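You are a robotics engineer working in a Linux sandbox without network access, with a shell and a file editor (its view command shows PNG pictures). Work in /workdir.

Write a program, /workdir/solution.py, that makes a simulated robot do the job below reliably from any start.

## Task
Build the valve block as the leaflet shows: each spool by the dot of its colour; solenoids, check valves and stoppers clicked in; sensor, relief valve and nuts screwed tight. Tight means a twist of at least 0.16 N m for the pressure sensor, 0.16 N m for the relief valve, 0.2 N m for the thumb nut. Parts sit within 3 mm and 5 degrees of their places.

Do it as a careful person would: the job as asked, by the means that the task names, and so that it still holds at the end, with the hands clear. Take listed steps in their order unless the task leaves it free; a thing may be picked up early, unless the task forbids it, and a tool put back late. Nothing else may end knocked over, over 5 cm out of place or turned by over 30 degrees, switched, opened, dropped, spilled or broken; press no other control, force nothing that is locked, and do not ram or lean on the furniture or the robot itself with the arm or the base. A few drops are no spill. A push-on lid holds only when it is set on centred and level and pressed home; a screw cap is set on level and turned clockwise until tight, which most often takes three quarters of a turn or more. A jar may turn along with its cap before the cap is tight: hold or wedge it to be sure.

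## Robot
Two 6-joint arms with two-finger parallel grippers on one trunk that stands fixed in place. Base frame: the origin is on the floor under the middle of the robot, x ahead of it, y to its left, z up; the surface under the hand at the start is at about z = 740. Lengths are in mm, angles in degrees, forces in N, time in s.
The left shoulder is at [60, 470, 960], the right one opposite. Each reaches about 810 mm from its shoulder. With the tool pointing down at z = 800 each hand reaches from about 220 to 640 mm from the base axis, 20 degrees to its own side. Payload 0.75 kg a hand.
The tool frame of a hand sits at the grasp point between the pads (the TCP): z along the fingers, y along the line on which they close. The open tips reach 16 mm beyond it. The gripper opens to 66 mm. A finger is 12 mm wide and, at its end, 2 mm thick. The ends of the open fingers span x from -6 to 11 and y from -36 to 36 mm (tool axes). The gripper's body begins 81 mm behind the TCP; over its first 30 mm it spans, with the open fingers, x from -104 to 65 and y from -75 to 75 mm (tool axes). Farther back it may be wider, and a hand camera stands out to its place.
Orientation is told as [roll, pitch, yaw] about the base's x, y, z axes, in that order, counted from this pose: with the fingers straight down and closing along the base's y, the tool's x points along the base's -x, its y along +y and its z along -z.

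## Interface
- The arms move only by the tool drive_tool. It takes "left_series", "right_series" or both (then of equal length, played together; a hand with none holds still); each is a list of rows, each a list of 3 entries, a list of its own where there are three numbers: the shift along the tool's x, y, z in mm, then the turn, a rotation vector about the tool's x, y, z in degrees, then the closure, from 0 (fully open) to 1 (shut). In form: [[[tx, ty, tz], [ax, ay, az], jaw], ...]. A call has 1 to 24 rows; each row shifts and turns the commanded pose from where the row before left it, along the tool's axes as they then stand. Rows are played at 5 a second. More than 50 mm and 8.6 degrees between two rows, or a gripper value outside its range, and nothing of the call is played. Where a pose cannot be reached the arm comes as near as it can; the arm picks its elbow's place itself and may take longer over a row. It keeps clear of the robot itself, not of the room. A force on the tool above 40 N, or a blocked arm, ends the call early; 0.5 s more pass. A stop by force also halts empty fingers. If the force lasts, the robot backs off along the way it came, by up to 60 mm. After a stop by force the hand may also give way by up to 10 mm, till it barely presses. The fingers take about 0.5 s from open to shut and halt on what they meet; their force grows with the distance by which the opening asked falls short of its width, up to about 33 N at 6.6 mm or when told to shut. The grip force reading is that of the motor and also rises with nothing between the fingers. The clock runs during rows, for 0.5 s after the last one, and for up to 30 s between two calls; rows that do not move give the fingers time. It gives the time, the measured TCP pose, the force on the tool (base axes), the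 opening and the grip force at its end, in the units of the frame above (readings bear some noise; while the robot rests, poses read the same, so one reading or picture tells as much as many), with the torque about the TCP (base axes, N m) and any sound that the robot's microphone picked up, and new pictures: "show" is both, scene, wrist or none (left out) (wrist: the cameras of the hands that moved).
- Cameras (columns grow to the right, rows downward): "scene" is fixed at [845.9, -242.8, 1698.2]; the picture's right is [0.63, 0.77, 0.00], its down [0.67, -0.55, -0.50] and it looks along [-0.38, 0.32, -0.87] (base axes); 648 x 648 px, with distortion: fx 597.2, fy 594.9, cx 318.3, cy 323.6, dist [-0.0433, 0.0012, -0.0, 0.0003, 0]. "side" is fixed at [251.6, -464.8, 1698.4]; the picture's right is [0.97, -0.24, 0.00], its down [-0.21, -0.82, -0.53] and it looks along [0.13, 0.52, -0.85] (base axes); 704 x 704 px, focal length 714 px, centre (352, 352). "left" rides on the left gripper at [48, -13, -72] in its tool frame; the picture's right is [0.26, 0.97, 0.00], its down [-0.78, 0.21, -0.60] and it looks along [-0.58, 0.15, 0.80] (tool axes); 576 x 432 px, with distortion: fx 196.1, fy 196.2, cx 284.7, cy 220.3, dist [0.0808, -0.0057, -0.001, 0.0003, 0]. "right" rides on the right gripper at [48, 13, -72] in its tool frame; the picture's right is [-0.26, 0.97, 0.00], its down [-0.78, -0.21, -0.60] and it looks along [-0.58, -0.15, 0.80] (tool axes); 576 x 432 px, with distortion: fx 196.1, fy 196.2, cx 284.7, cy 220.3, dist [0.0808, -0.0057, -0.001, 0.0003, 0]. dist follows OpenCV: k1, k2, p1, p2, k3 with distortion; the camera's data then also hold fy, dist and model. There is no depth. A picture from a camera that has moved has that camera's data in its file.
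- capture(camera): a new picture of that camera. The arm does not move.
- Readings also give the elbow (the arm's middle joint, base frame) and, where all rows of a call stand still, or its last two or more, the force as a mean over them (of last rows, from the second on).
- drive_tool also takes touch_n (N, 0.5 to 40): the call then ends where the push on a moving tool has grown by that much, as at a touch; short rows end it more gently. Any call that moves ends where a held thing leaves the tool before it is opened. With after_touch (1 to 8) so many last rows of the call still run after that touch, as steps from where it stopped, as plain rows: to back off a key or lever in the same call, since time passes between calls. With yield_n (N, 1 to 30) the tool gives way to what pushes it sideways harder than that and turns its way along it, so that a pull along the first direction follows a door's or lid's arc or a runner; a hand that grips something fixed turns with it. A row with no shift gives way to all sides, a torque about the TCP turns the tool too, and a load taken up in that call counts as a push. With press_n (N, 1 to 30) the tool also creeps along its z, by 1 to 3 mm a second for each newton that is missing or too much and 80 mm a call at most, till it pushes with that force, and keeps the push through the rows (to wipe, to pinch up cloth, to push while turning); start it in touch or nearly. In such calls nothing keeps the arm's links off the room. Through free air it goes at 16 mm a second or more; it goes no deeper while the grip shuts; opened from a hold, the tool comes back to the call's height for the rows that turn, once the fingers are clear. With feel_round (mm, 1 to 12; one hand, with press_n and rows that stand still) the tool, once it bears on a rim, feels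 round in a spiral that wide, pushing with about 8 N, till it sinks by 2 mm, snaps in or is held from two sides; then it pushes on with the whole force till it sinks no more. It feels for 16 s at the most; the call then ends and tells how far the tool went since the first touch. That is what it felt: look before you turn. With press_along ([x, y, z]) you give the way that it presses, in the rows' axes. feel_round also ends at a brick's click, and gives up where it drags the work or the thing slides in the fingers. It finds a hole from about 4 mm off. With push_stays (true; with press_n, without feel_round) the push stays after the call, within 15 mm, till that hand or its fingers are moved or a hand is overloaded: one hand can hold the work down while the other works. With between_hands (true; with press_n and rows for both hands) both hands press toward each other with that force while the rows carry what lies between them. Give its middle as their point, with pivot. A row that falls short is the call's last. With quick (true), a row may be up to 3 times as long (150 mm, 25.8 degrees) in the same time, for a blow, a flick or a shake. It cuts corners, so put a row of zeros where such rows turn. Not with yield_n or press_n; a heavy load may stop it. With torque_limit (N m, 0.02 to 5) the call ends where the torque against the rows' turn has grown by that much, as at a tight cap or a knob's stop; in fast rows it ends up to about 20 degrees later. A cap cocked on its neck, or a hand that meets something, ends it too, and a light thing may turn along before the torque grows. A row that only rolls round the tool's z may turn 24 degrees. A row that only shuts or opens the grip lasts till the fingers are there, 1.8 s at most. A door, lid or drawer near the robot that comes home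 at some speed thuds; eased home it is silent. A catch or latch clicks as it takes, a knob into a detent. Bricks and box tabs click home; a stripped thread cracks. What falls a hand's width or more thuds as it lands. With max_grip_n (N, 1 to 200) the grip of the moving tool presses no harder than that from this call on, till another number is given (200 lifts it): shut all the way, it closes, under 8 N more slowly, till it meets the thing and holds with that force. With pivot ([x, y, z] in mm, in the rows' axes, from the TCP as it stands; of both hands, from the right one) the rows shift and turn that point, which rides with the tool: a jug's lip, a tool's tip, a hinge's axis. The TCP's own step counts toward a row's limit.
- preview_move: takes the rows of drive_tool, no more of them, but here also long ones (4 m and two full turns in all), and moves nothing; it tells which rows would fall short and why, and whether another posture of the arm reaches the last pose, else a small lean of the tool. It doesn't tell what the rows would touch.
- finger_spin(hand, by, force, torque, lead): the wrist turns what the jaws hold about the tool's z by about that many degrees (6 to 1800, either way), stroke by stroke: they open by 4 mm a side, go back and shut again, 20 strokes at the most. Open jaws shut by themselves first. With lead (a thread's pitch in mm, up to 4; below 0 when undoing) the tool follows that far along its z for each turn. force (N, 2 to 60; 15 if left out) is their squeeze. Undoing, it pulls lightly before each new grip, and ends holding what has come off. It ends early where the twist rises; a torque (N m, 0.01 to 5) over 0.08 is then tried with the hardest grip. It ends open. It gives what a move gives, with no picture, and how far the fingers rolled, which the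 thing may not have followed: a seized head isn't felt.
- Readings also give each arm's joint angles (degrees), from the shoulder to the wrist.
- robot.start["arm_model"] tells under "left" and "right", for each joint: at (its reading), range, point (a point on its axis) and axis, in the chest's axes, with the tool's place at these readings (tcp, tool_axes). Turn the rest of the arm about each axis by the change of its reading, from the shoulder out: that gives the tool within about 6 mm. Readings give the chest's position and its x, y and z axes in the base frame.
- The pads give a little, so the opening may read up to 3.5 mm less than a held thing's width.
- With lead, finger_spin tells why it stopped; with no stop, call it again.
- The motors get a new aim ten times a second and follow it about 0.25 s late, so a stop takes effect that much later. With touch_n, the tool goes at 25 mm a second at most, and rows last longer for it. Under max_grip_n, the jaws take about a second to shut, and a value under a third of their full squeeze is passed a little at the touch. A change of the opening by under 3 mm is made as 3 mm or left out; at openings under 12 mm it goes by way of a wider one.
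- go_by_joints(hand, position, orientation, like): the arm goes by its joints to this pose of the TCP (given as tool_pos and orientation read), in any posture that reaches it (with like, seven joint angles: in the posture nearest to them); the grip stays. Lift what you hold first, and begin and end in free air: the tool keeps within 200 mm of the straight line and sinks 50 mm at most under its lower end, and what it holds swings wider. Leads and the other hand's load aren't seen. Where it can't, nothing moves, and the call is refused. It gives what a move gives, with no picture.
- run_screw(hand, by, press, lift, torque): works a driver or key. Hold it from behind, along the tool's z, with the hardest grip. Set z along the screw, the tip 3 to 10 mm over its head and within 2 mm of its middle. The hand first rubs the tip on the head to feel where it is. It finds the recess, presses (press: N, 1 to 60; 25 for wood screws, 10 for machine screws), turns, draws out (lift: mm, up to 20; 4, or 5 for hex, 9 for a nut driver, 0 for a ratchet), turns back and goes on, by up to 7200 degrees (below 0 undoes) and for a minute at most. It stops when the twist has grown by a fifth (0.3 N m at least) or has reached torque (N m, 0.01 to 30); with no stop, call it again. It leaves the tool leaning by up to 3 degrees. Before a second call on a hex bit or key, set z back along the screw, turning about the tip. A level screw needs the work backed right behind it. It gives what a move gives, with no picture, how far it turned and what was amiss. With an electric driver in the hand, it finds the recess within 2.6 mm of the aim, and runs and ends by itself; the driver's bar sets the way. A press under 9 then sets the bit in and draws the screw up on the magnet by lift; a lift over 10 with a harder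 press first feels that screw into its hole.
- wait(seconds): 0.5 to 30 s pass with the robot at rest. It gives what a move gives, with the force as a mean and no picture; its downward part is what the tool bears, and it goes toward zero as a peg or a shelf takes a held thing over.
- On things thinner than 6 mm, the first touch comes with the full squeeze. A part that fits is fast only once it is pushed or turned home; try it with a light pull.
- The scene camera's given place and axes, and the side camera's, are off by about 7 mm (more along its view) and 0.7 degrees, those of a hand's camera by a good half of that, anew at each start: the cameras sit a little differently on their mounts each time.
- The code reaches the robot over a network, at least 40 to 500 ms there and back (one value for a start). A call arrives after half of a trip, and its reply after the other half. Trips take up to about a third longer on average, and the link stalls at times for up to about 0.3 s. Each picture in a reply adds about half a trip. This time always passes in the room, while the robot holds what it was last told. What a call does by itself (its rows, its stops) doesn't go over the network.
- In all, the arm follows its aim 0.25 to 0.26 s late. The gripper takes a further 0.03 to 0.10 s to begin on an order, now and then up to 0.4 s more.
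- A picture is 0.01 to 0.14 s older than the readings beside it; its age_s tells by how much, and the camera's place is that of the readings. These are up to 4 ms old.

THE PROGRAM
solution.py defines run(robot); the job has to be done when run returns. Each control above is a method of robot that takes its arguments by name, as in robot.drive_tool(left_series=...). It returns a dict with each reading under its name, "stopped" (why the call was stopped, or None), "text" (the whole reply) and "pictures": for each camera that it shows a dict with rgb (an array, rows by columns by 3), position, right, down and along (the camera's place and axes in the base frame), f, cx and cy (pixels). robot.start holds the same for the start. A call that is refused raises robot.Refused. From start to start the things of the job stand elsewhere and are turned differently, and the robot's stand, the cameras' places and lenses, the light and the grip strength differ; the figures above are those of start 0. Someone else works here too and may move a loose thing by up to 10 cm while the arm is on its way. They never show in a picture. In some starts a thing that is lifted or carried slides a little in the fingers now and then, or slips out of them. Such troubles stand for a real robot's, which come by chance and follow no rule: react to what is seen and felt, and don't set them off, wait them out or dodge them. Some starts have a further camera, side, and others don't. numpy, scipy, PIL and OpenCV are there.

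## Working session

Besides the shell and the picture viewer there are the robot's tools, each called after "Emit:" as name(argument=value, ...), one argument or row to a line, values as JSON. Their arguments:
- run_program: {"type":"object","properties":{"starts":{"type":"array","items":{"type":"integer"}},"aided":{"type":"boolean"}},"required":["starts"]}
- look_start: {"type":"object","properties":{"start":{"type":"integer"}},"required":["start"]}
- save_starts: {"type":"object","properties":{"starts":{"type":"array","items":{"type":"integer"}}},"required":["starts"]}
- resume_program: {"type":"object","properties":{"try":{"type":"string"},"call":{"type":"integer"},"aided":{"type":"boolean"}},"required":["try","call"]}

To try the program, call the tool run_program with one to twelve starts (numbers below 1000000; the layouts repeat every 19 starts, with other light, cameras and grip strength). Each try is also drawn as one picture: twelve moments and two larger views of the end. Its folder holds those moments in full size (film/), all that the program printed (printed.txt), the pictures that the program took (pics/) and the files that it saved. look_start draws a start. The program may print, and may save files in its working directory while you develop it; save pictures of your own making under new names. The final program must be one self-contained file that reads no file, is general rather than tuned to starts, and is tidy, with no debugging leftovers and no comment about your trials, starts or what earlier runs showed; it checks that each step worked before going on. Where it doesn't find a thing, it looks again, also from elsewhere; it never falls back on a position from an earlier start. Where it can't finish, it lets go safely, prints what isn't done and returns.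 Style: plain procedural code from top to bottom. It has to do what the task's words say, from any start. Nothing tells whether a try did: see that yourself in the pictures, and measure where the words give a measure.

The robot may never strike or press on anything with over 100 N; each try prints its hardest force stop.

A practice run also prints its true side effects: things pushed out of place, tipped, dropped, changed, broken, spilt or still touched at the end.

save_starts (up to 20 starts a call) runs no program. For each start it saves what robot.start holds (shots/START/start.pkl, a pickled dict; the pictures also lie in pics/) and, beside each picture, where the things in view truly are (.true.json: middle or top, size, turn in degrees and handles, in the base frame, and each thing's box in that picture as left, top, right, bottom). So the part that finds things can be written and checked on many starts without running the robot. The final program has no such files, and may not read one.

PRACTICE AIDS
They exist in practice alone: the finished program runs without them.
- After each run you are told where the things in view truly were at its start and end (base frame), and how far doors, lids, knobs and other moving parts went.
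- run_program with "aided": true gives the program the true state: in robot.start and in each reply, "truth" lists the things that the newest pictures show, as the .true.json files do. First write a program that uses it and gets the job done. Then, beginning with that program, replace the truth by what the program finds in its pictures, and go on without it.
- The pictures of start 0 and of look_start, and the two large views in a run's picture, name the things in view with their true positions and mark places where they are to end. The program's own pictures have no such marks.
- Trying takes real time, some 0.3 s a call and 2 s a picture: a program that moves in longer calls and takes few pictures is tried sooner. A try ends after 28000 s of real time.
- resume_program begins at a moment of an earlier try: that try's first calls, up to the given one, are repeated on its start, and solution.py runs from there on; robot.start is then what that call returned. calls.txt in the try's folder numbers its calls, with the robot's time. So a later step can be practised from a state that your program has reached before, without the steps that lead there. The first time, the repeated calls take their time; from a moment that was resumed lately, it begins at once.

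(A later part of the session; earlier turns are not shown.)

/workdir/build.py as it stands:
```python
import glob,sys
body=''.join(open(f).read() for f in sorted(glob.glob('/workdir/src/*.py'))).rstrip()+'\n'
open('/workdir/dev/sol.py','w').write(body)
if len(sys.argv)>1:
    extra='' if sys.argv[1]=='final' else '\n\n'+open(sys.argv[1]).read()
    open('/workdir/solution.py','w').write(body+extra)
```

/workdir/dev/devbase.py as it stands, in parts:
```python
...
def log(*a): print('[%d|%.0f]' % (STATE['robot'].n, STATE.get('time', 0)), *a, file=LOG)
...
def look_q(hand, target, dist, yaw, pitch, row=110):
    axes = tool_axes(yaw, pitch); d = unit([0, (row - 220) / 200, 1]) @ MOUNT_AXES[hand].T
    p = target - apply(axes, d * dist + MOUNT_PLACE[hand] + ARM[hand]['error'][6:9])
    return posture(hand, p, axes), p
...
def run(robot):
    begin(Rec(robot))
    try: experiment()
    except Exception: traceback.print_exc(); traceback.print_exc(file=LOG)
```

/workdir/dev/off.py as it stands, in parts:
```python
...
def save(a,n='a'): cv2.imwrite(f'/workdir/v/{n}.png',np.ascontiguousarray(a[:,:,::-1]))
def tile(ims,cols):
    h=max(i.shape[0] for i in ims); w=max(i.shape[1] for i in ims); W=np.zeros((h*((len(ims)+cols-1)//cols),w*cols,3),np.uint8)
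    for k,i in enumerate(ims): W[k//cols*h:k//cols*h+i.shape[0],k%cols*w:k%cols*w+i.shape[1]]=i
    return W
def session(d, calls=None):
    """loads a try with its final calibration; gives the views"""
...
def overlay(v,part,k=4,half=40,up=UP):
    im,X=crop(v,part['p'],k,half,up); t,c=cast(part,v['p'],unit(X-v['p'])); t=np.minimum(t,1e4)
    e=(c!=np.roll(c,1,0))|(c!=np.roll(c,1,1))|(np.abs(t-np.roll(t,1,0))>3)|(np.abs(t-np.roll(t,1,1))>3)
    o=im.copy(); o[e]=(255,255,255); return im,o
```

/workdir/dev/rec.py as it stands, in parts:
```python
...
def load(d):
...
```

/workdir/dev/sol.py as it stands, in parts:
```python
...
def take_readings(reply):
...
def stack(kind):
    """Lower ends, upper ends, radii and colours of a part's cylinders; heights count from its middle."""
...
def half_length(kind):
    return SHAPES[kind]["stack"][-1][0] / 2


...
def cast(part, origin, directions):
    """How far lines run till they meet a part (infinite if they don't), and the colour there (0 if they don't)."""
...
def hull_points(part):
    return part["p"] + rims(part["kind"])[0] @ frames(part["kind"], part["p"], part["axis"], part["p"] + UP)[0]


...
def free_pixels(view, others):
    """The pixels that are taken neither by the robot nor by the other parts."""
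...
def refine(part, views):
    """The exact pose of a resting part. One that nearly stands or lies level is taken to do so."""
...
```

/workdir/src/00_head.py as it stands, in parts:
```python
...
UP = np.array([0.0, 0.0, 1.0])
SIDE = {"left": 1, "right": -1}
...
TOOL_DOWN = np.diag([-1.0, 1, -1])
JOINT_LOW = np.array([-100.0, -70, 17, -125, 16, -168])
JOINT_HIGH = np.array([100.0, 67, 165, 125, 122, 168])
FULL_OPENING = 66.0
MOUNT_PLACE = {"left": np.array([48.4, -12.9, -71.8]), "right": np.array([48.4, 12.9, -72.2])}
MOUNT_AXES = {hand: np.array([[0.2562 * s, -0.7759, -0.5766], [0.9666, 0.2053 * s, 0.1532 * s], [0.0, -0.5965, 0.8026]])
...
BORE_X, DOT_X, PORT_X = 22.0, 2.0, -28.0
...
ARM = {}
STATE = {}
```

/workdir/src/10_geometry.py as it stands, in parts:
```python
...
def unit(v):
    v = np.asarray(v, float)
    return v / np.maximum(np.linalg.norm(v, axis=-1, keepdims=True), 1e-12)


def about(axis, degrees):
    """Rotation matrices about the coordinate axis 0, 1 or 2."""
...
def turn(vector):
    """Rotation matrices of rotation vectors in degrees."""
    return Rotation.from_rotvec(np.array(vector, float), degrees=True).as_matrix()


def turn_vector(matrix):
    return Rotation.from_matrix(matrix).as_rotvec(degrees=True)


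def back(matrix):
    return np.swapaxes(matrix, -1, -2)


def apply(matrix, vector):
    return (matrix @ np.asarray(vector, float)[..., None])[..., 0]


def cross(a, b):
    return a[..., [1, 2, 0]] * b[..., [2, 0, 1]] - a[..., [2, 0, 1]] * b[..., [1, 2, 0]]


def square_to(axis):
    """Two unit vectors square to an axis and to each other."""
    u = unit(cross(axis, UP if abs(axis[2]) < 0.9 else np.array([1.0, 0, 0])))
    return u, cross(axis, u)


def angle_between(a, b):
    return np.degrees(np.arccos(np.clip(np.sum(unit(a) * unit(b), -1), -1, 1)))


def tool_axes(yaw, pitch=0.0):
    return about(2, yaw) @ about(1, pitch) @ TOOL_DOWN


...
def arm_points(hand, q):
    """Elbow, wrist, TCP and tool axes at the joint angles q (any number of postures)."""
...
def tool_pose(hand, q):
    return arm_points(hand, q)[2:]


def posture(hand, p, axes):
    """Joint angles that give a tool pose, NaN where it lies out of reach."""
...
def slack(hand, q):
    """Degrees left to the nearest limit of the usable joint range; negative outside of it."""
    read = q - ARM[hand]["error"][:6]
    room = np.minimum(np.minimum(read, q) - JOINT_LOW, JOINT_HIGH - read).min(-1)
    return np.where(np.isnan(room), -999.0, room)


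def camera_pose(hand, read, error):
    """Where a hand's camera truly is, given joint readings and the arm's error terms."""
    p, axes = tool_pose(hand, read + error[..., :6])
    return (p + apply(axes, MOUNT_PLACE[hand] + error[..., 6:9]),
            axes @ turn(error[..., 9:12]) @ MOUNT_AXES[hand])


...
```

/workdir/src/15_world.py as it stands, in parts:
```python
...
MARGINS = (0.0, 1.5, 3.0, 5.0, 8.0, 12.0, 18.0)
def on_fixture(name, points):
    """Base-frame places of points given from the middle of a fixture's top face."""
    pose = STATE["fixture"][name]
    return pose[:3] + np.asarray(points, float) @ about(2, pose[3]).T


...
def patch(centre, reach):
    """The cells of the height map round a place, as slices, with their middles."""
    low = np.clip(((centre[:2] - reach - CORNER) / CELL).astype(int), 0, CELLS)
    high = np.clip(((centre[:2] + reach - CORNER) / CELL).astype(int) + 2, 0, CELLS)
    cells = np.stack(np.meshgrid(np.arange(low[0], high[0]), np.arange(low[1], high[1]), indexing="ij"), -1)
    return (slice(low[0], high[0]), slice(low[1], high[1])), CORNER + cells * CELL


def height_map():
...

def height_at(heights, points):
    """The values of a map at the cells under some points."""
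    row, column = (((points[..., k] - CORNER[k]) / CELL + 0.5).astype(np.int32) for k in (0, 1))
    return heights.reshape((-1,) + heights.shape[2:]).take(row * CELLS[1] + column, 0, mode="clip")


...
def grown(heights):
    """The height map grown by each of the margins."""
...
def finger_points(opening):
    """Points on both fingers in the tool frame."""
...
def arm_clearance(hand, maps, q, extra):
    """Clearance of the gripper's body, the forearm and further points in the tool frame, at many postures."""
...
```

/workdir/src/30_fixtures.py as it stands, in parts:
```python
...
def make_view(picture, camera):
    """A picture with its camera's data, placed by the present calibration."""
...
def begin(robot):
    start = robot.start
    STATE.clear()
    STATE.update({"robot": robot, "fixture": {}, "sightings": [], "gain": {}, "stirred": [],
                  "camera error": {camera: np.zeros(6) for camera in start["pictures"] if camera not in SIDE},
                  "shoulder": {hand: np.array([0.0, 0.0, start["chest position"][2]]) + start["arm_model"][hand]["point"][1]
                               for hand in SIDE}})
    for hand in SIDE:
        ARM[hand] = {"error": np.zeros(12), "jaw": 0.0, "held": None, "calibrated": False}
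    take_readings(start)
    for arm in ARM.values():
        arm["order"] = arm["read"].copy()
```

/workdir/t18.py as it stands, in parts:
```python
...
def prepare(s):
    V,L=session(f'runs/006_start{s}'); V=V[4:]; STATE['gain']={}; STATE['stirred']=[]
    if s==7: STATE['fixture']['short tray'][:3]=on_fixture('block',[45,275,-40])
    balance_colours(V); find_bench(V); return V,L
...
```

```bash
cd /workdir && cat > t20.py <<'EOF'
from dev.off import *
V,L=session('runs/005_start0')
groups={}
for v in V:
    if 'tg' in v['note']: groups.setdefault(tuple(v['note']['tg']),[]).append(v)
parts=pickle.load(open('parts0.pkl','rb'))
ims=[]
for part,vs in zip(parts,groups.values()):
    if part['kind'][:4] not in sys.argv[1]: continue
    print(part['kind'],part['p'],part['axis'],[ (int(np.linalg.norm(v['p']-part['p'])),int(angle_between(v['p']-part['p'],part['axis']))) for v in vs])
    half=36 if part['kind'] in('solenoid','sensor','relief valve') else 28 if part['kind'] in ('blue spool','strainer') else 20
    vs=sorted(vs,key=lambda v:abs(angle_between(v['p']-part['p'],part['axis'])-90))
    for v in (vs+vs)[:3]:
        a,b=overlay(v,part,8,half,part['axis']); ims+= [cv2.resize(i,(260,260),interpolation=cv2.INTER_AREA) for i in (a,b)]
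save(tile(ims,6))
EOF
python3 build.py; python3 t20.py "stop nut  chec stra"; python3 - <<'EOF'
import pickle
print([p['kind'] for p in pickle.load(open('/workdir/parts0.pkl','rb'))])
EOF
```

```text
strainer [555.83 139.8  763.23] [0.01 0.01 1.  ] [(144, 10), (134, 25), (136, 27), (151, 14)]
stopper [546.95  53.4  751.19] [-0.03  0.01  1.  ] [(147, 23), (146, 23)]
nut [308.83 -82.41 753.15] [0.   0.01 1.  ] [(127, 29), (144, 14), (147, 14), (130, 29)]
nut [ 351.67 -300.75  750.63] [ 0.05 -0.   -1.  ] [(128, 150), (143, 166), (148, 163), (133, 149)]
check valve [ 359.83 -233.21  749.18] [-0.02  1.   -0.06] [(130, 119), (147, 107), (149, 79), (134, 65)]
['blue spool', 'solenoid', 'strainer', 'stopper', 'nut', 'nut', 'check valve', 'sensor', 'relief valve']
```

View /workdir/v/a.png

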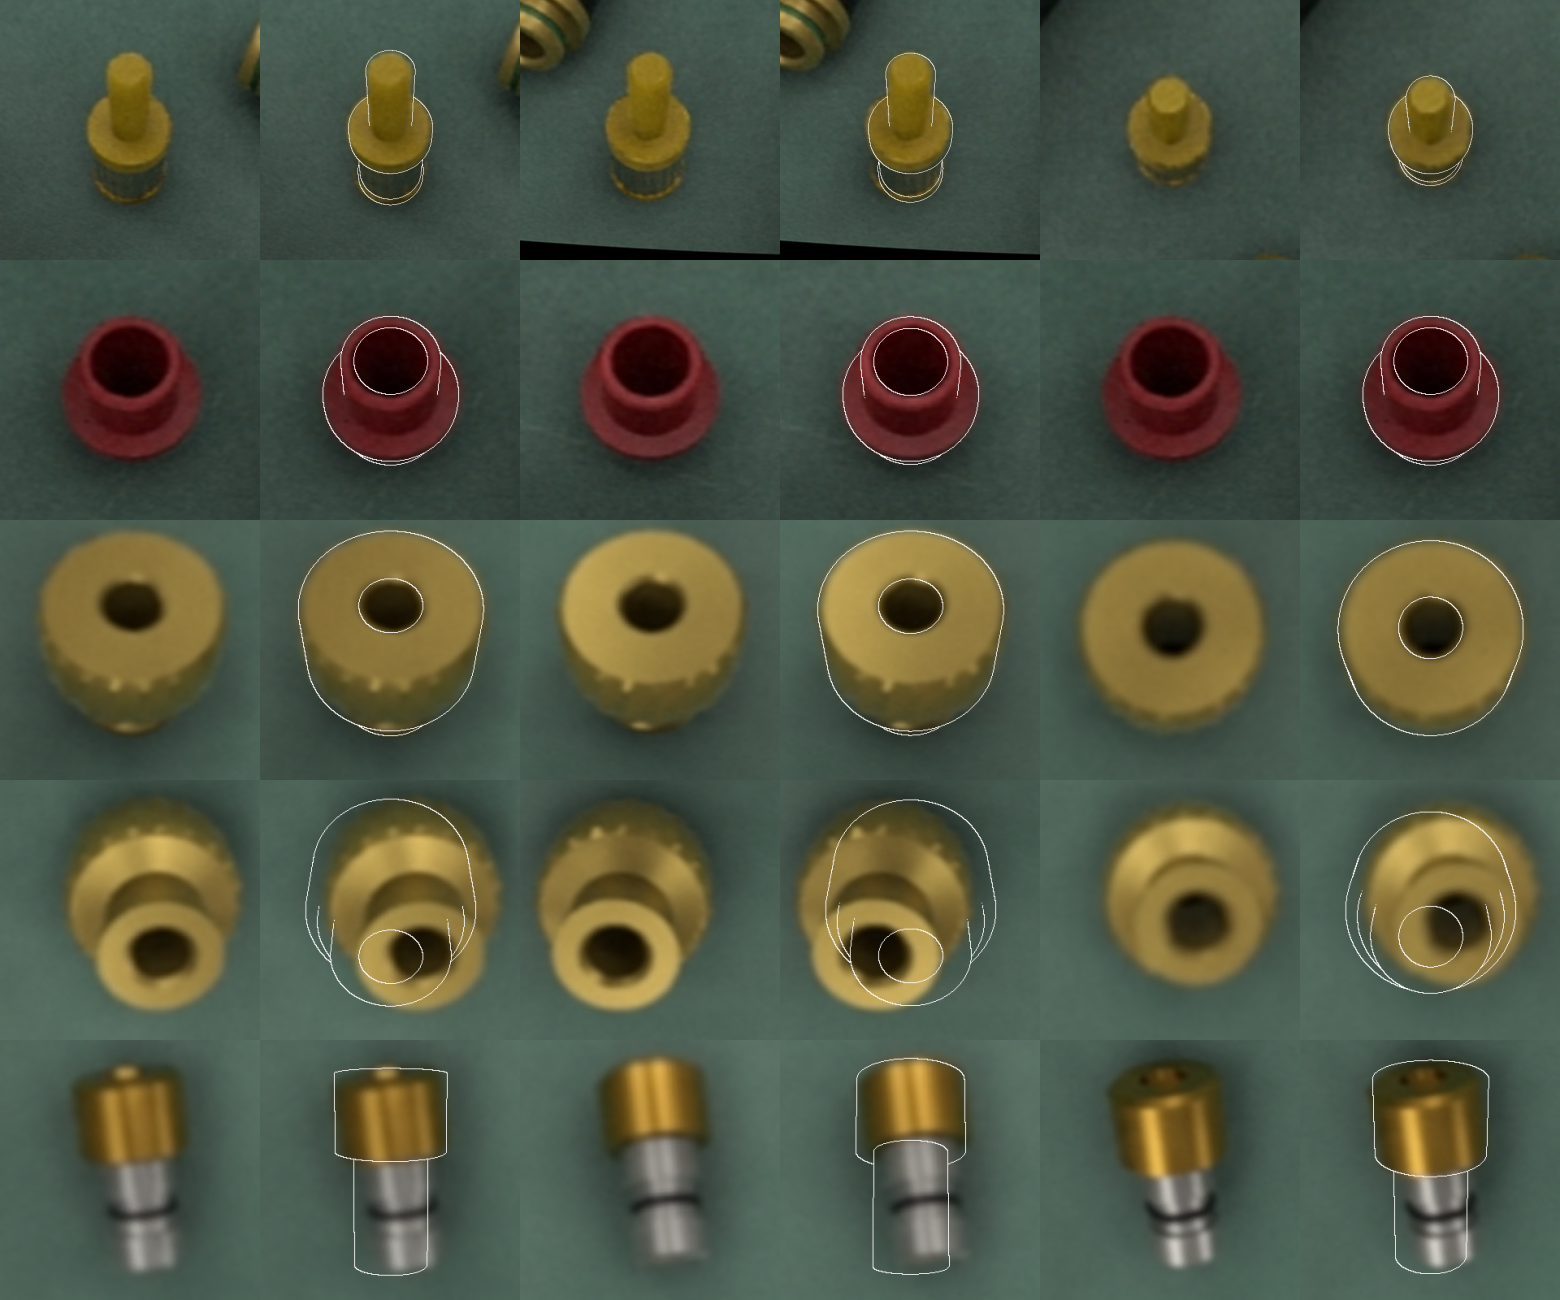

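```bash
cd /workdir && cat > t21.py <<'EOF'
from dev.off import *
def jac(hand,q):
    d=np.vstack([np.zeros(6),np.eye(6)*.01]); p,A=tool_pose(hand,q+d)
    return np.hstack([(p[1:]-p[0])/np.radians(.01)/1000, turn_vector(A[1:]@A[0].T)/.01])
rows=[]
for s in range(12):
    d=f'runs/006_start{s}'; L=load(d); A,S=pickle.load(open(d+'/cal.pkl','rb')); STATE.clear(); ARM.update(A); STATE.update(S)
    lags=pickle.load(open(d+'/lags.pkl','rb')); reads={}
    for e in L:
        take_readings(e['rep'])
        if 'left_wrist_force' in e['rep']:
            for h in SIDE: reads[(h,)+tuple(ARM[h]['read'].round(4))]=np.append(e['rep'][h+'_wrist_force'],e['rep'][h+'_wrist_torque'])
    for h,b,o,r,rest,st in lags:
        w=reads.get((h,)+tuple(r.round(4)))
        if w is None or st or not rest: continue
        J=jac(h,r); el,wr,p,ax=arm_points(h,r); sh=STATE['shoulder'][h]
        rows.append(np.concatenate([[s,SIDE[h]],r-o,J@w,r,J[:,2]]))
R=np.array(rows); pickle.dump(R,open('lagrows.pkl','wb'))
for j in range(6):
    lag,tau,g=R[:,2+j],R[:,8+j],R[:,20+j]
    X=np.stack([tau,g,np.ones(len(R))],1); c=np.linalg.lstsq(X,lag,rcond=None)[0]
    print(j+1,'lag sd %.2f range %.2f %.2f tau sd %.2f'%(lag.std(),*np.percentile(lag,[2,98]),tau.std()),'deg/Nm,g,const',c,'res %.3f'%(lag-X@c).std())
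    for s in range(0,12,3):
      for h in (1,-1):
        m=(R[:,0]==s)&(R[:,1]==h); c=np.linalg.lstsq(X[m],lag[m],rcond=None)[0]; print('    ',s,h,c,'%.3f'%(lag[m]-X[m]@c).std(),'tau',tau[m].min().round(2),tau[m].max().round(2))
EOF
python3 t21.py
```

```text
1 lag sd 0.26 range -0.52 0.53 tau sd 0.36 deg/Nm,g,const [0.05 0.   0.01] res 0.256
     0 1 [0.17 0.   0.12] 0.211 tau -0.85 0.27
     0 -1 [0.1  0.   0.11] 0.194 tau -1.11 0.63
     3 1 [0.02 0.   0.08] 0.298 tau -0.98 0.71
     3 -1 [-0.06  0.   -0.02] 0.200 tau -0.84 0.6
     6 1 [0.49 0.   0.12] 0.330 tau -0.78 0.72
     6 -1 [ 0.38  0.   -0.14] 0.298 tau -0.29 0.6
     9 1 [ 0.14  0.   -0.08] 0.231 tau -0.63 0.68
     9 -1 [-0.14  0.    0.08] 0.160 tau -0.4 0.38
2 lag sd 0.66 range -0.22 2.17 tau sd 0.33 deg/Nm,g,const [-0.35 -1.03  0.41] res 0.643
     0 1 [-0.35 -0.49  0.51] 0.302 tau -0.34 0.41
     0 -1 [-0.32 -0.32  0.8 ] 0.690 tau -0.44 0.75
     3 1 [-0.07  1.82  1.68] 0.446 tau -0.31 0.94
     3 -1 [1.44 0.47 0.91] 0.526 tau -0.07 0.81
     6 1 [0.45 0.86 0.75] 0.344 tau -0.25 0.96
     6 -1 [1.1  1.24 1.18] 0.521 tau -0.11 0.97
     9 1 [0.33 1.   1.21] 0.529 tau -0.7 0.45
     9 -1 [-0.57 -2.07  0.32] 0.645 tau -0.53 0.75
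3 lag sd 0.77 range -0.47 2.33 tau sd 0.85 deg/Nm,g,const [ 0.52 -0.28  0.45] res 0.630
     0 1 [0.43 1.77 0.85] 0.265 tau -0.96 1.31
     0 -1 [ 0.25 -1.3   0.3 ] 0.667 tau -0.99 1.1
     3 1 [ 0.56 -3.31 -0.43] 0.281 tau -0.84 1.35
     3 -1 [ 0.28 -0.1   0.58] 0.303 tau -0.67 1.26
     6 1 [0.56 4.45 1.83] 0.347 tau -0.82 1.51
     6 -1 [0.66 0.7  0.91] 0.645 tau -0.65 1.39
     9 1 [ 0.63 -2.13 -0.21] 0.434 tau -0.99 1.21
     9 -1 [0.26 2.45 1.06] 0.658 tau -1.38 1.5
4 lag sd 0.33 range -0.69 0.83 tau sd 0.11 deg/Nm,g,const [-0.   -4.01  0.  ] res 0.240
     0 1 [-0.01 -4.61 -0.01] 0.108 tau -0.2 0.21
     0 -1 [ 0.14 -2.49  0.03] 0.212 tau -0.32 0.09
     3 1 [ 0.61 -2.22 -0.04] 0.200 tau -0.18 0.12
     3 -1 [-0.7  -4.76 -0.09] 0.177 tau -0.29 0.11
     6 1 [-0.78 -4.48 -0.02] 0.281 tau -0.16 0.3
     6 -1 [ 0.38 -2.82 -0.02] 0.112 tau -0.13 0.2
     9 1 [-0.22 -8.11 -0.02] 0.127 tau -0.2 0.14
     9 -1 [ 0.3  -2.75  0.11] 0.137 tau -0.17 0.16
5 lag sd 0.38 range -0.68 0.77 tau sd 0.62 deg/Nm,g,const [-0.02 -2.5  -0.02] res 0.353
     0 1 [ 0.09 -4.53  0.1 ] 0.181 tau -0.5 1.16
     0 -1 [-0.03 -4.8  -0.15] 0.367 tau -0.93 1.18
     3 1 [ 0.01 -2.19 -0.13] 0.181 tau -0.65 1.17
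     3 -1 [ 0.26 -2.32 -0.01] 0.169 tau -0.98 1.08
     6 1 [-0.13 -3.26 -0.02] 0.231 tau -0.35 0.99
     6 -1 [-0.19 -3.03 -0.17] 0.317 tau -0.43 1.26
     9 1 [-0.   -3.9  -0.03] 0.228 tau -0.67 1.12
     9 -1 [ 0.26 -4.43 -0.04] 0.369 tau -0.63 1.28
6 lag sd 0.40 range -0.91 0.77 tau sd 0.03 deg/Nm,g,const [ 3.9   0.   -0.09] res 0.373
     0 1 [ 5.84  0.   -0.01] 0.263 tau -0.06 0.04
     0 -1 [10.19  0.    0.02] 0.344 tau -0.05 0.04
     3 1 [ 4.25  0.   -0.06] 0.361 tau -0.06 0.04
     3 -1 [15.26  0.   -0.2 ] 0.288 tau -0.03 0.04
     6 1 [-2.19  0.   -0.13] 0.369 tau -0.05 0.05
     6 -1 [7.31 0.   0.02] 0.307 tau -0.06 0.05
     9 1 [ 4.46  0.   -0.27] 0.269 tau -0.05 0.09
     9 -1 [ 5.38  0.   -0.2 ] 0.165 tau -0.07 0.09
```

```bash
cd /workdir && tail -3 runs/006_start0/calls.txt; ls runs/006_start0; python3 - <<'EOF'
import pickle,json,glob
import numpy as np
np.set_printoptions(precision=2,suppress=True)
for p in pickle.load(open('/workdir/runs/006_start0/parts.pkl','rb')): print(p['kind'],p['p'],p['axis'],round(p['share'],2))
for s in range(19):
    seen={}
    for f in glob.glob(f'/workdir/shots/{s}/pics/*.true.json'):
        for t in json.load(open(f))['things']: seen[(t['name'],tuple(t['centre']))]=t
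    st=[t for t in seen.values() if 'strap' in t['name']]
    print(s,[(t['centre'],t['yaw']) for t in st], sorted((t['name'].split()[-1][:5],t['tilt']) for t in seen.values() if t['tilt']>2 and 'solen' not in t['name'] and not ('check' in t['name'] and t['tilt']==90)))
EOF
```

```text
32 104.4 s drive_tool
33 106.4 s drive_tool
34 109.6 s drive_tool
cal.pkl
calls.txt
film
film.png
lags.pkl
log.pkl
log.txt
my
parts.pkl
pics
printed.txt
solution.py
strap [323.67 100.17 759.01] [-0.01  1.    0.  ] 0.75
solenoid [279.35 328.37 754.7 ] [0.99 0.05 0.1 ] 0.48
solenoid [602.3   99.65 755.65] [ 0.08 -0.99  0.06] 0.52
relief valve [ 527.03 -147.43  773.89] [-0.07 -0.04  1.  ] 0.65
blue spool [609.72 488.65 766.46] [-0. -0.  1.] 0.52
stopper [ 348.51 -131.9   749.71] [ 0. -0. -1.] 0.65
stopper [547.26  53.63 749.3 ] [-0.  0. -1.] 0.62
nut [309.63 -82.52 754.53] [0. 0. 1.] 0.62
nut [ 355.65 -296.2   750.32] [ 0.12 -0.99 -0.  ] 0.59
check valve [367.8  -64.26 750.24] [-0.95  0.3  -0.  ] 0.6
check valve [ 361.52 -233.35  749.69] [-0.1   0.99  0.  ] 0.58
sensor [ 627.7  -259.54  752.94] [0.77 0.64 0.  ] 0.48
solenoid [677.38 343.26 755.62] [ 0.94 -0.33 -0.01] 0.44
solenoid [355.43 258.99 754.51] [-0.12  0.99 -0.07] 0.43
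strainer [556.34 140.24 764.01] [ 0.   -0.01  1.  ] 0.47
red spool [487.55 254.35 764.01] [ 0. -0.  1.] 0.42
red spool [461.84 347.87 768.92] [0. 0. 1.] 0.34
blue spool [461.92 405.31 767.52] [-0. -0.  1.] 0.27
0 [([320.0, 100.0, 758.0], -90.0)] [('nut', 180)]
1 [([370.0, 50.0, 758.0], -90.0)] [('nut', 90)]
2 [([320.0, -100.0, 758.0], -90.0)] []
3 [([370.0, 150.0, 758.0], -90.0)] []
4 [([270.0, -150.0, 758.0], -90.0)] []
5 [([320.0, 200.0, 758.0], -90.0)] []
6 [([320.0, 100.0, 758.0], -90.0)] []
7 [([370.0, -50.0, 758.0], -90.0)] [('stopp', 14)]
8 [([319.0, 100.0, 758.0], -88.0)] []
9 [([370.0, 50.0, 758.0], -90.0)] []
10 [([320.0, -200.0, 758.0], -90.0)] [('strai', 60)]
11 [([320.0, 100.0, 758.0], -90.0)] [('spool', 53)]
12 [([320.0, 100.0, 758.0], -90.0)] [('nut', 10)]
13 [([320.0, -200.0, 758.0], -90.0)] []
14 [([320.0, 100.0, 758.0], -90.0)] []
15 [([320.0, 0.0, 758.0], -90.0)] [('stopp', 11)]
16 [([320.0, -100.0, 758.0], -90.0)] []
17 [([320.0, -100.0, 758.0], -90.0)] [('valve', 80)]
18 [([320.0, 100.0, 758.0], -90.0)] [('stopp', 107)]
```

```bash
cd /workdir && python3 - <<'EOF'
import re
s=open('src/15_world.py').read()
s=s.replace('''def height_at(heights, points):''','''def obstacles(without=None):
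    """The grown height maps of the fixtures and of all parts but one."""
    heights = STATE["heights"].copy()
    for part in STATE["loose"] + STATE["fitted"]:
        if part is not without:
            cells, xy = patch(part["p"], half_length(part["kind"]) + 12)
            above = np.concatenate([xy, np.full(xy.shape[:2] + (1,), 1000.0)], -1)
            heights[cells] = np.maximum(heights[cells], 1000 - cast(part, above, -UP + 0 * above)[0])
    return grown(heights)


def height_at(heights, points):''')
open('src/15_world.py','w').write(s)
s=open('src/30_fixtures.py').read()
s=s.replace('''"gain": {}, "stirred": [],''','''"gain": {}, "stirred": [], "loose": [], "fitted": [],''')
s=s.replace('''"held": None, "calibrated": False}''','''"held": None, "calibrated": False, "lag": LAG.copy()}''')
open('src/30_fixtures.py','w').write(s)
s=open('src/00_head.py').read()
s=s.replace('''FULL_OPENING = 66.0
''','''# Reading minus order of each joint while it is led upward (first row) or downward; refined as the arm moves.
LAG = np.array([[-0.35, 0.1, 0.0, -0.35, -0.1, -0.4], [0.35, 1.3, 1.2, 0.35, 0.7, 0.4]])
FULL_OPENING = 66.0
''')
open('src/00_head.py','w').write(s)
EOF
cat > src/20_motion.py <<'EOF'
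# ---------------------------------------------------------------- moving

class Trouble(Exception):
    """A step did not go as planned."""


def take_readings(reply):
    for hand, arm in ARM.items():
        if hand + "_joint angles" not in reply:
            continue
        read = np.delete(np.array(reply[hand + "_joint angles"], float), 2)
        roll, pitch, yaw = reply[hand + "_orientation"]
        axes = about(2, yaw) @ about(1, pitch) @ about(0, roll) @ TOOL_DOWN
        solved = posture(hand, np.array(reply[hand + "_tool_pos"], float), axes)
        arm["read"] = (read + solved) / 2 if np.abs(solved - read).max() < 0.4 else read
        arm["width"] = float(reply[hand + "_width"])
        arm["force"] = np.array(reply[hand + "_wrist_force"], float)
        arm["torque"] = np.array(reply[hand + "_wrist_torque"], float)
    STATE["time"] = reply.get("time", STATE.get("time", 0.0))
    return reply


def call(control, **arguments):
    return take_readings(getattr(STATE["robot"], control)(**arguments))


def joints_now(hand):
    return ARM[hand]["read"] + ARM[hand]["error"][:6]


def pose_now(hand):
    return tool_pose(hand, joints_now(hand))


def closure(opening):
    return float(np.clip(1 - opening / FULL_OPENING, 0, 1))


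def still_rows(hand, count):
    return [[[0.0, 0.0, 0.0], [0.0, 0.0, 0.0], ARM[hand]["jaw"]]] * count


def rows_through(hand, orders):
    """Rows that lead the commanded pose through these joint orders."""
    rows, last = [], ARM[hand]["order"]
    for order in orders:
        share = np.linspace(0, 1, 25)
        places, axes = tool_pose(hand, last + share[:, None] * (order - last))
        steps = np.maximum(np.linalg.norm(np.diff(places, axis=0), axis=1) / 46,
                           np.linalg.norm(turn_vector(back(axes[:-1]) @ axes[1:]), axis=1) / 7.9)
        gone = np.append(0, np.cumsum(steps + 1e-9))
        pieces = int(gone[-1]) + 1
        share = np.interp(np.linspace(0, gone[-1], pieces + 1), gone, share)
        places, axes = tool_pose(hand, last + share[:, None] * (order - last))
        for k in range(pieces):
            rows.append([(axes[k].T @ (places[k + 1] - places[k])).tolist(),
                         turn_vector(axes[k].T @ axes[k + 1]).tolist(), ARM[hand]["jaw"]])
        last = order
    return rows


def play(hand, orders, rest=0, show="none", **options):
    """Drives through joint orders, then rests for some rows. Ends at the first stop."""
    rows = rows_through(hand, orders) + still_rows(hand, rest)
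    if len(orders):
        ARM[hand]["order"] = np.array(orders[-1], float)
    for first in range(0, len(rows), 24):
        last = first + 24 >= len(rows)
        reply = call("drive_tool", **{hand + "_series": rows[first:first + 24]}, show=show if last else "none", **options)
        if reply["stopped"]:
            break
    return reply


def order_for(hand, q):
    """The joint order under which the arm rests at a posture without straining either way."""
    return q - ARM[hand]["error"][:6] - ARM[hand]["lag"].mean(0)


def set_order(hand, order):
    """Gives the arm a joint order outright, so that the commanded pose is known again."""
    p, axes = tool_pose(hand, order)
    ARM[hand]["order"] = order.copy()
    return call("go_by_joints", hand=hand, position=p.tolist(), like=np.insert(order, 2, 0).tolist(),
                orientation=Rotation.from_matrix(axes @ TOOL_DOWN).as_euler("xyz", degrees=True).tolist())


def set_opening(hand, opening, rows=2, **options):
    ARM[hand]["jaw"] = closure(opening)
    return play(hand, [], rows, **options)


def line(hand, start, end, step):
    """Postures along the straight way between two tool poses, so many mm or degrees apart; the start is left out."""
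    twist = turn_vector(end[1] @ start[1].T)
    count = int(max(np.linalg.norm(end[0] - start[0]), np.linalg.norm(twist)) / step) + 1
    share = np.arange(1, count + 1)[:, None] / count
    path = posture(hand, start[0] + share * (end[0] - start[0]), turn(share * twist) @ start[1])
    if np.isnan(path).any():
        raise Trouble("the way leads out of reach")
    return path


def creep(hand, path, learn=True, rest=0, **options):
    """Follows postures slowly. Each joint is led by its lag, which is measured anew at the end."""
    arm = ARM[hand]
    at, order, way, orders = arm["read"], arm["order"], np.zeros(6), []
    for q in path:
        wanted = q - arm["error"][:6]
        moves = np.abs(wanted - at) > 0.04
        way = np.where(moves, np.sign(wanted - at), way)
        order = np.where(moves, wanted - np.where(way > 0, *arm["lag"]), order)
        at = np.where(moves, wanted, at)
        orders.append(order)
    reply = play(hand, orders, rest, **options)
    if learn and not reply["stopped"]:
        change = np.clip(arm["read"] - at, -0.6, 0.6) * (way != 0)
        arm["lag"] += change * np.array([np.where(way > 0, 0.8, 0.3), np.where(way < 0, 0.8, 0.3)])
        arm["lag"] += 0.1 * (LAG[1] - LAG[0] - arm["lag"][1] + arm["lag"][0]) * [[-0.5], [0.5]]
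    return reply


def held_points(hand):
    held = ARM[hand]["held"]
    return np.zeros((0, 3)) if held is None else hull_points(held)[::4]


def travel(hand, goal, maps, rest=1, show="none"):
    """Goes to a posture through free air, over everything in the maps."""
    start = joints_now(hand)
    extra = np.vstack([finger_points(ARM[hand]["width"])[:, ::3].reshape(-1, 3), held_points(hand)])
    best = (-np.inf, None)
    for lift in (0, 5, 10, 16, 24, 34):
        raised = [np.maximum(q - [0, lift, 0, 0, 0, 0], np.minimum(q, JOINT_LOW + 3)) for q in (start, goal)]
        corners = [start] + raised * (lift > 0) + [goal]
        path = np.vstack([np.linspace(a, b, int(np.abs(b - a).max() / 2.5) + 3)[1:] for a, b in zip(corners, corners[1:])])
        places = tool_pose(hand, path)[0]
        from_ends = np.minimum(*(np.linalg.norm(places - tool_pose(hand, q)[0], axis=1) for q in (start, goal)))
        room = (arm_clearance(hand, maps, path, extra) - np.minimum(0.4 * from_ends, MARGINS[-1])).min()
        if room > best[0]:
            best = (room, corners[1:])
        if room >= 0:
            break
    reply = play(hand, [order_for(hand, q) for q in best[1]], rest, show)
    if reply["stopped"]:
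        raise Trouble("the arm was stopped on its way: " + str(reply["stopped"]))
    return reply


EOF
cat > dev/x.py <<'EOF'
# helpers for experiments on resumed tries
import os
def checkpoint(name):
    pickle.dump((STATE['robot'].n + STATE.get('n0', 0), ARM, {k: v for k, v in STATE.items() if k != 'robot' and not isinstance(k, tuple) and k != 'colour table'}), open('/workdir/ck/%s.pkl' % name, 'wb'))
    print('checkpoint', name, STATE['robot'].n + STATE.get('n0', 0))
def restore(name):
    n, A, S = pickle.load(open('/workdir/ck/%s.pkl' % name, 'rb')); ARM.update(A); STATE.update(S); STATE['n0'] = n
def held_at(kind, height, beta, depth):
    axis = np.array([np.sin(np.radians(beta)), 0, -np.cos(np.radians(beta))])
    return {'kind': kind, 'p': np.array([3.0, 0, depth]) - (height - half_length(kind)) * axis, 'axis': axis}
def tool_for(held, p, axis, roll):
    u, v = square_to(axis); r = np.radians(roll)[..., None]; y = u * np.cos(r) + v * np.sin(r)
    world = np.stack([axis + 0 * y, y, cross(axis + 0 * y, y)], -1); ty = np.array([0., 1, 0])
    axes = world @ np.array([held['axis'], ty, cross(held['axis'], ty)])
    return p - apply(axes, held['p']), axes
def options(hand, maps, held, p, axis, opening):
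    roll = np.arange(0, 360, 10.); P, A = tool_for(held, p, axis, roll); q = posture(hand, P, A)
    sl = np.minimum(slack(hand, q), slack(hand, posture(hand, P + UP * 50, A))); ok = sl > 3
    if not ok.any(): return None
    cl = arm_clearance(hand, maps, q[ok], finger_points(opening))
    cost = -cl.clip(-1, 8) + 100 * (cl < 0) - np.minimum(sl[ok], 20) / 10 + np.abs(q[ok][:, 3]) / 40 + np.abs(q[ok][:, 5]) / 150 + (30 * np.abs(A[ok][:, 2, 1]) if abs(axis[2]) < .7 else 0)
    k = cost.argmin(); return cost[k], P[ok][k], A[ok][k], cl[k], q[ok][k]
def plan(part, seat, height, depth, opening, betas):
    maps = obstacles(part); best = None
    for hand in SIDE:
        for beta in betas:
            held = held_at(part['kind'], height, beta, depth)
            a = options(hand, maps, held, part['p'], part['axis'], opening); b = a and options(hand, maps, held, seat, UP, opening)
            if b:
                c = a[0] + b[0] + abs(beta) / 10
                if best is None or c < best[0]: best = (c, hand, beta, a, b)
    return best + (maps,)
def err(hand, p, axes):
    P, A = pose_now(hand); return np.append(P - p, turn_vector(A @ axes.T))
def glide(hand, p, axes, step=6, **kw):
    r = creep(hand, line(hand, pose_now(hand), (p, axes), step), **kw); log('  glide', hand, err(hand, p, axes), 'F', ARM[hand]['force'], 'w', ARM[hand]['width'], r['stopped'], r.get('sound') or ''); return r
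def view_of(r, c): return make_view(r['pictures'][c], c)
def look(hand, part, maps):
    best = None
    yaw, pitch = [a.ravel() for a in np.meshgrid(np.arange(-180, 180, 15.), np.arange(-30, 31, 10.))]
    q, p = look_q(hand, part['p'], 165, yaw, pitch, 120); ok = slack(hand, q) > 5; q = q[ok]
    q = q[arm_clearance(hand, maps, q, finger_points(66)) >= 18]
    return q
def pick(part, seat, height, depth, opening, betas):
    c, hand, beta, a, b, maps = plan(part, seat, height, depth, opening, betas); log('plan', part['kind'], hand, beta, a[3], a[4].round(), b[3], b[4].round())
    other = [h for h in SIDE if h != hand][0]
    if np.linalg.norm(pose_now(other)[0] - [300., SIDE[other] * 560, 1020]) > 60: travel(other, posture(other, np.array([300., SIDE[other] * 560, 1020]), tool_axes(0)), obstacles())
    ARM[hand]['jaw'] = 0.; full = obstacles(); Q = look(hand, part, full)
    cam = camera_pose(hand, Q, ARM[hand]['error'] * np.repeat([0, 1], 6))[0]; cam0 = a[1] + UP * 50 + a[2] @ MOUNT_PLACE[hand]
    q = Q[(np.abs(angle_between(cam - part['p'], cam0 - part['p']) - 40) + np.abs(Q - a[4]).max(1) / 4).argmin()]
    v1 = view_of(travel(hand, q, full, 2, 'wrist'), hand)
    v2 = view_of(travel(hand, posture(hand, a[1] + UP * 50, a[2]), full, 2, 'wrist'), hand)
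    vs = [free_pixels(v, [o for o in STATE['loose'] + STATE['fitted'] if o is not part]) for v in (v1, v2)]
    new = refine(part, vs); new = refine(new, vs); log('refined', new['p'] - part['p'], angle_between(new['axis'], part['axis']), new['share'], new['axis'])
    STATE['robot'].note = {'part': {k: new[k] for k in ('kind', 'p', 'axis')}}
    part.update(p=new['p'], axis=new['axis']); held = held_at(part['kind'], height, beta, depth)
    P, A = tool_for(held, part['p'], part['axis'], np.arange(0, 360, 1.)); k = (A[:, :, 1] @ a[2][:, 1]).argmax(); P, A = P[k], A[k]
    ARM[hand]['jaw'] = closure(opening)
    glide(hand, P + UP * 32, A); glide(hand, P + UP * 16, A); glide(hand, P + UP * 6, A, 4); glide(hand, P, A, 4)
    r = set_opening(hand, 0, 3, max_grip_n=200, show='wrist'); log('grip', ARM[hand]['width'], r[hand + '_grip_force'], err(hand, P, A))
    p, axes = pose_now(hand); hp, ha = axes.T @ (part['p'] - p), axes.T @ part['axis']; log('in hand', hp, ha, 'planned', held['p'], held['axis'])
    held = {'kind': part['kind'], 'p': hp * [1, 0, 1], 'axis': unit(ha * [1, 0, 1])}; ARM[hand]['held'] = held
    STATE['loose'] = [o for o in STATE['loose'] if o is not part]
    glide(hand, p + UP * 20, axes, learn=False); STATE['robot'].note = {'held': held}; glide(hand, p + UP * 50, axes, 12, show='wrist')
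    P, A = tool_for(held, seat, UP, np.arange(0, 360, 1.)); k = (A[:, :, 1] @ b[2][:, 1]).argmax()
    return hand, P[k], A[k], maps
def nearest(kind, xy): return min((p for p in STATE['loose'] if p['kind'] == kind), key=lambda p: np.linalg.norm(p['p'][:2] - xy))
def things(r, name): return [(t['centre'], t['tilt']) for t in r.get('truth') or [] if name in t['name']]
EOF
mkdir -p ck; cat > mk.py <<'EOF'
import sys,subprocess
open('/workdir/dev/_tmp.py','w').write(''.join(open('/workdir/dev/'+f).read()+'\n' for f in ['devbase.py','x.py',sys.argv[1]]))
subprocess.run(['python3','build.py','dev/_tmp.py'])
EOF
cat > dev/e4.py <<'EOF'
def experiment():
    A, S = pickle.load(open('/workdir/runs/006_start0/cal.pkl', 'rb')); X = pickle.load(open('/workdir/ck/world0.pkl', 'rb'))
    for h in SIDE: ARM[h].update(A[h], calibrated=True)
    STATE.update({k: v for k, v in S.items() if not isinstance(k, tuple)}); STATE.update(X); STATE['n0'] = 34
    for h in SIDE: set_order(h, ARM[h]['order']); log(h, ARM[h]['read'] - ARM[h]['order'])
    checkpoint('s0')
    part = nearest('red spool', [487, 254]); mouth = on_fixture('block', [BORE_X, 66, 0]); seat = mouth + UP * 24
    hand, P, A, maps = pick(part, seat, 42, 9, 26, [0, 8, -8, 15, -15])
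    travel(hand, posture(hand, P + UP * 30, A), maps)
    for z in (20, 10): glide(hand, P + UP * z, A)
    STATE['robot'].note = {'held': ARM[hand]['held']}
    r = glide(hand, P + UP * 3, A, 4, show='both'); log(r['text']); log({k: v for k, v in r.items() if k not in ('text', 'pictures', 'truth')})
    for z in (-3, -9, -15, -21, -27, -32): r = glide(hand, P + UP * z, A, 3, learn=False)
    r = set_opening(hand, 24, 3, show='both'); log(r['text'])
    r = glide(hand, P + UP * 30, A, 10, show='both'); log(things(r, 'spool'))
EOF
python3 - <<'EOF'
import sys; sys.path.insert(0,'/workdir')
import subprocess; subprocess.run(['python3','mk.py','e4.py'])
from t18 import *
V,L=prepare(0); P=pickle.load(open('runs/006_start0/parts.pkl','rb'))
STATE['rest']=np.append(P[0]['p']-UP*4,STATE['fixture']['block'][3]); STATE['heights']=height_map()
for p in P:
    if p['kind']=='stopper': p['axis']=UP.copy(); p['p'][2]=751
    if p['kind']=='nut' and p['p'][1]<-200: p['axis']=-UP; p['p']=np.array([356,-299.5,753.])
pickle.dump(dict({k:STATE[k] for k in ('rest','heights','gain','bench','leaflet')},loose=P,fitted=[],stirred=[]),open('ck/world0.pkl','wb'))
EOF
```

```text
(no output)
```

Emit:
resume_program(
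  try="006_start0",
  call=34,
  aided=true,
)

```text
start 0: the program ran to its end; ended at 145 s after 23 calls; force stops 0; side effects: none; picture: runs/007_start0/film.png
truly, at the start (base frame, mm): red spool middle [460.0, 346.0, 768.0], turned -90.0 degrees; blue spool middle [609.0, 486.0, 764.0], turned -44.0 degrees; red spool middle [485.0, 253.0, 764.0], turned -166.0 degrees; blue spool middle [460.0, 404.0, 768.0], turned -90.0 degrees; oil strainer middle [553.0, 138.0, 763.0], turned -94.0 degrees; retaining strap middle [320.0, 100.0, 758.0], turned -90.0 degrees; shift solenoid middle [675.0, 340.0, 754.0], turned -20.0 degrees; shift solenoid middle [277.0, 328.0, 754.0], turned 5.0 degrees; shift solenoid middle [353.0, 258.0, 754.0], turned 97.0 degrees; shift solenoid middle [597.0, 97.0, 754.0], turned -82.0 degrees; check valve middle [363.0, -65.0, 748.0], turned -12.0 degrees; port stopper middle [542.0, 52.0, 751.0], turned -148.0 degrees; thumb nut middle [305.0, -83.0, 753.0], turned -144.0 degrees; check valve middle [357.0, -234.0, 748.0], turned -83.0 degrees; port stopper middle [344.0, -133.0, 751.0], turned -49.0 degrees; thumb nut middle [351.0, -300.0, 753.0], turned -10.0 degrees
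truly, at the end (base frame, mm): red spool middle [460.0, 346.0, 768.0], turned -90.0 degrees; blue spool middle [609.0, 486.0, 764.0], turned -44.0 degrees; red spool middle [467.0, 166.0, 784.0], turned 154.0 degrees; blue spool middle [460.0, 404.0, 768.0], turned -90.0 degrees; oil strainer middle [553.0, 138.0, 763.0], turned -94.0 degrees; retaining strap middle [320.0, 100.0, 758.0], turned -90.0 degrees; shift solenoid middle [675.0, 340.0, 754.0], turned -20.0 degrees; shift solenoid middle [277.0, 328.0, 754.0], turned 5.0 degrees; shift solenoid middle [597.0, 97.0, 754.0], turned -82.0 degrees; check valve middle [363.0, -65.0, 748.0], turned -12.0 degrees; port stopper middle [542.0, 52.0, 751.0], turned -148.0 degrees; thumb nut middle [305.0, -83.0, 753.0], turned -144.0 degrees; check valve middle [357.0, -234.0, 748.0], turned -83.0 degrees; port stopper middle [344.0, -133.0, 751.0], turned -49.0 degrees; thumb nut middle [351.0, -300.0, 753.0], turned -10.0 degrees; pressure sensor middle [623.0, -261.0, 753.0], turned -139.0 degrees
checkpoint s0 36
```

```bash
cd /workdir && cat runs/007_start0/log.txt; cat runs/007_start0/calls.txt | tail -25; ls runs/007_start0/my
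```

```text
[1|110] left [ 0.13  0.17  0.63 -0.27  0.21 -0.01]
[2|111] right [0.31 0.61 0.65 0.05 0.07 0.51]
[2|111] plan red spool left 0 8.0 [27. 38. 85. -0. 56. -3.] 8.0 [ 37.  38.  73.  -0.  68. -33.]
[4|118] refined [ 0.35  0.46 -0.67] 0.2795415503745354 0.6046419437340156 [0. 0. 1.]
[5|119]   glide left [ 0.91 -1.45 -2.45 -0.32 -0.02  0.08] F [0.5 0.3 1.1] w 26.0 None 
[6|121]   glide left [ 0.17  0.66 -1.74  0.26 -0.28 -0.05] F [1.  0.4 0.7] w 26.0 None 
[7|122]   glide left [-2.06  0.65 -1.5   0.12  0.59 -0.07] F [-0.4 -0.6  1. ] w 26.0 None 
[8|123]   glide left [ 1.39 -0.18  0.94 -0.05 -0.34 -0.12] F [-0.1 -0.3  0.1] w 26.0 None 
[9|124] grip 10.6 32.8 [ 1.1  -0.2   0.23 -0.11 -0.25 -0.04]
[9|124] in hand [ 4.18 -0.4  27.21] [-0.  0. -1.] planned [ 3.  0. 27.] [ 0.  0. -1.]
[10|126]   glide left [-1.32  1.46 -3.23  0.43  0.78  0.01] F [-0.6  0.8 -2.3] w 10.6 None 
[11|127]   glide left [-1.91  0.04 -3.89  0.47  0.88 -0.05] F [-0.7  0.8 -2.9] w 10.6 None 
[13|132]   glide left [-0.07 -0.7   0.47 -0.47 -0.17  0.14] F [ 0.7 -0.2  0.5] w 10.6 None 
[14|133]   glide left [ 0.05  0.18 -0.66  0.25 -0.01 -0.12] F [ 0.9 -1.1  0.4] w 10.6 None 
[15|134]   glide left [ 0.23 -0.12  0.14  0.06 -0.26 -0.13] F [-0.4 -0.1 -0.2] w 10.6 None 
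[15|134] time: 133.7
left_tool_pos: [469.7, 161.1, 849.9]
left_orientation: [3.0, 1.5, -72.8]
left_wrist_force: [-0.4, -0.1, -0.2]
left_wrist_torque: [0.0, 0.05, 0.02]
left_width: 10.6
left_grip_force: 32.7
left_joint angles: [38.3, 38.1, 0.0, 73.4, -3.6, 68.0, -33.2]
left_elbow: [241.9, 326.0, 1159.0]
right_tool_pos: [293.5, -557.2, 1014.9]
right_orientation: [0.9, 2.3, 1.7]
right_wrist_force: [1.1, -0.1, -0.3]
right_wrist_torque: [0.02, 0.03, 0.0]
right_width: 66.1
right_grip_force: 0.0
right_joint angles: [-20.4, -18.4, 0.0, 117.8, -0.1, 83.1, -22.2]
right_elbow: [23.9, -457.2, 1262.9]
left joints allow a turn about the tool's z of: [140.0, -200.0]
chest position: [0.2, -0.1, 960.0]
chest axes: [[1.0, 0.0, 0.0], [0.0, 1.0, 0.0], [0.0, 0.0, 1.0]]
[15|134] {'stopped': None, 'time': 133.7, 'left_tool_pos': [469.7, 161.1, 849.9], 'left_orientation': [3.0, 1.5, -72.8], 'left_wrist_force': [-0.4, -0.1, -0.2], 'left_wrist_torque': [0.0, 0.05, 0.02], 'left_width': 10.6, 'left_grip_force': 32.7, 'left_joint angles': [38.3, 38.1, 0.0, 73.4, -3.6, 68.0, -33.2], 'left_elbow': [241.9, 326.0, 1159.0], 'right_tool_pos': [293.5, -557.2, 1014.9], 'right_orientation': [0.9, 2.3, 1.7], 'right_wrist_force': [1.1, -0.1, -0.3], 'right_wrist_torque': [0.02, 0.03, 0.0], 'right_width': 66.1, 'right_grip_force': 0.0, 'right_joint angles': [-20.4, -18.4, 0.0, 117.8, -0.1, 83.1, -22.2], 'right_elbow': [23.9, -457.2, 1262.9], "left joints allow a turn about the tool's z of": [140.0, -200.0], 'chest position': [0.2, -0.1, 960.0], 'chest axes': [[1.0, 0.0, 0.0], [0.0, 1.0, 0.0], [0.0, 0.0, 1.0]]}
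[16|135]   glide left [-0.23  0.82 -0.51  0.06  0.35  0.21] F [-0.5 -0.2  0.5] w 10.6 None 
[17|136]   glide left [ 0.43  0.3   1.28 -0.19 -0.01  0.19] F [ 0.4 -0.1  0.4] w 10.6 None 
[18|138]   glide left [ 0.2  -0.25  0.86 -0.18 -0.01  0.17] F [-0.2  0.4  0.4] w 10.6 None 
[19|139]   glide left [ 0.12  0.11  0.44 -0.04  0.09  0.12] F [ 1.2 -0.2  0.2] w 10.6 None 
[20|140]   glide left [ 0.26 -0.09  0.58 -0.07  0.05  0.09] F [ 1.4 -0.6  0.6] w 10.6 None 
[21|141]   glide left [ 0.27 -0.06  0.91 -0.06  0.04  0.11] F [ 1.  -0.7  0.1] w 10.6 None 
[22|143] time: 142.8
left_tool_pos: [468.8, 161.4, 815.0]
left_orientation: [2.5, 1.6, -72.8]
left_wrist_force: [0.4, -0.9, 1.1]
left_mean force: [0.1, 0.13, 0.64]
left_wrist_torque: [0.0, -0.04, 0.07]
left_width: 23.5
left_grip_force: 0.0
left_joint angles: [38.2, 41.2, 0.0, 74.9, -3.3, 63.8, -33.3]
left_elbow: [251.0, 320.1, 1146.9]
right_tool_pos: [293.4, -557.3, 1014.8]
right_orientation: [0.9, 2.3, 1.7]
right_wrist_force: [0.4, 0.9, -0.3]
right_mean force: [0.37, 0.13, 0.26]
right_wrist_torque: [0.0, 0.04, 0.0]
right_width: 66.1
right_grip_force: 0.1
right_joint angles: [-20.5, -18.4, 0.0, 117.8, -0.1, 83.1, -22.2]
right_elbow: [23.9, -457.2, 1262.9]
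left joints allow a turn about the tool's z of: [140.0, -200.0]
chest position: [0.2, -0.1, 960.0]
chest axes: [[1.0, 0.0, 0.0], [0.0, 1.0, 0.0], [0.0, 0.0, 1.0]]
[23|145]   glide left [-0.92  0.13 -2.22  0.03  0.35 -0.28] F [ 0.1  0.  -1.3] w 23.5 None 
[23|145] [([460.0, 346.0, 768.0], 0), ([609.0, 486.0, 764.0], 0), ([467.0, 166.0, 784.0], 0), ([460.0, 404.0, 768.0], 0)]
33 106.4 s drive_tool
34 109.6 s drive_tool
35 110.5 s go_by_joints
36 111.4 s go_by_joints
37 114.7 s drive_tool
38 117.8 s drive_tool
39 119.2 s drive_tool
40 120.6 s drive_tool
41 121.9 s drive_tool
42 123.0 s drive_tool
43 124.5 s drive_tool
44 126.1 s drive_tool
45 127.4 s drive_tool
46 130.2 s drive_tool
47 131.5 s drive_tool
48 132.6 s drive_tool
49 133.7 s drive_tool
50 135.2 s drive_tool
51 136.3 s drive_tool
52 137.6 s drive_tool
53 138.9 s drive_tool
54 140.2 s drive_tool
55 141.3 s drive_tool
56 142.8 s drive_tool
57 145.2 s drive_tool
0003_left.png
0004_left.png
0009_left.png
0011_left.png
0015_left.png
0015_scene.png
0022_left.png
0022_scene.png
0023_left.png
0023_scene.png
```

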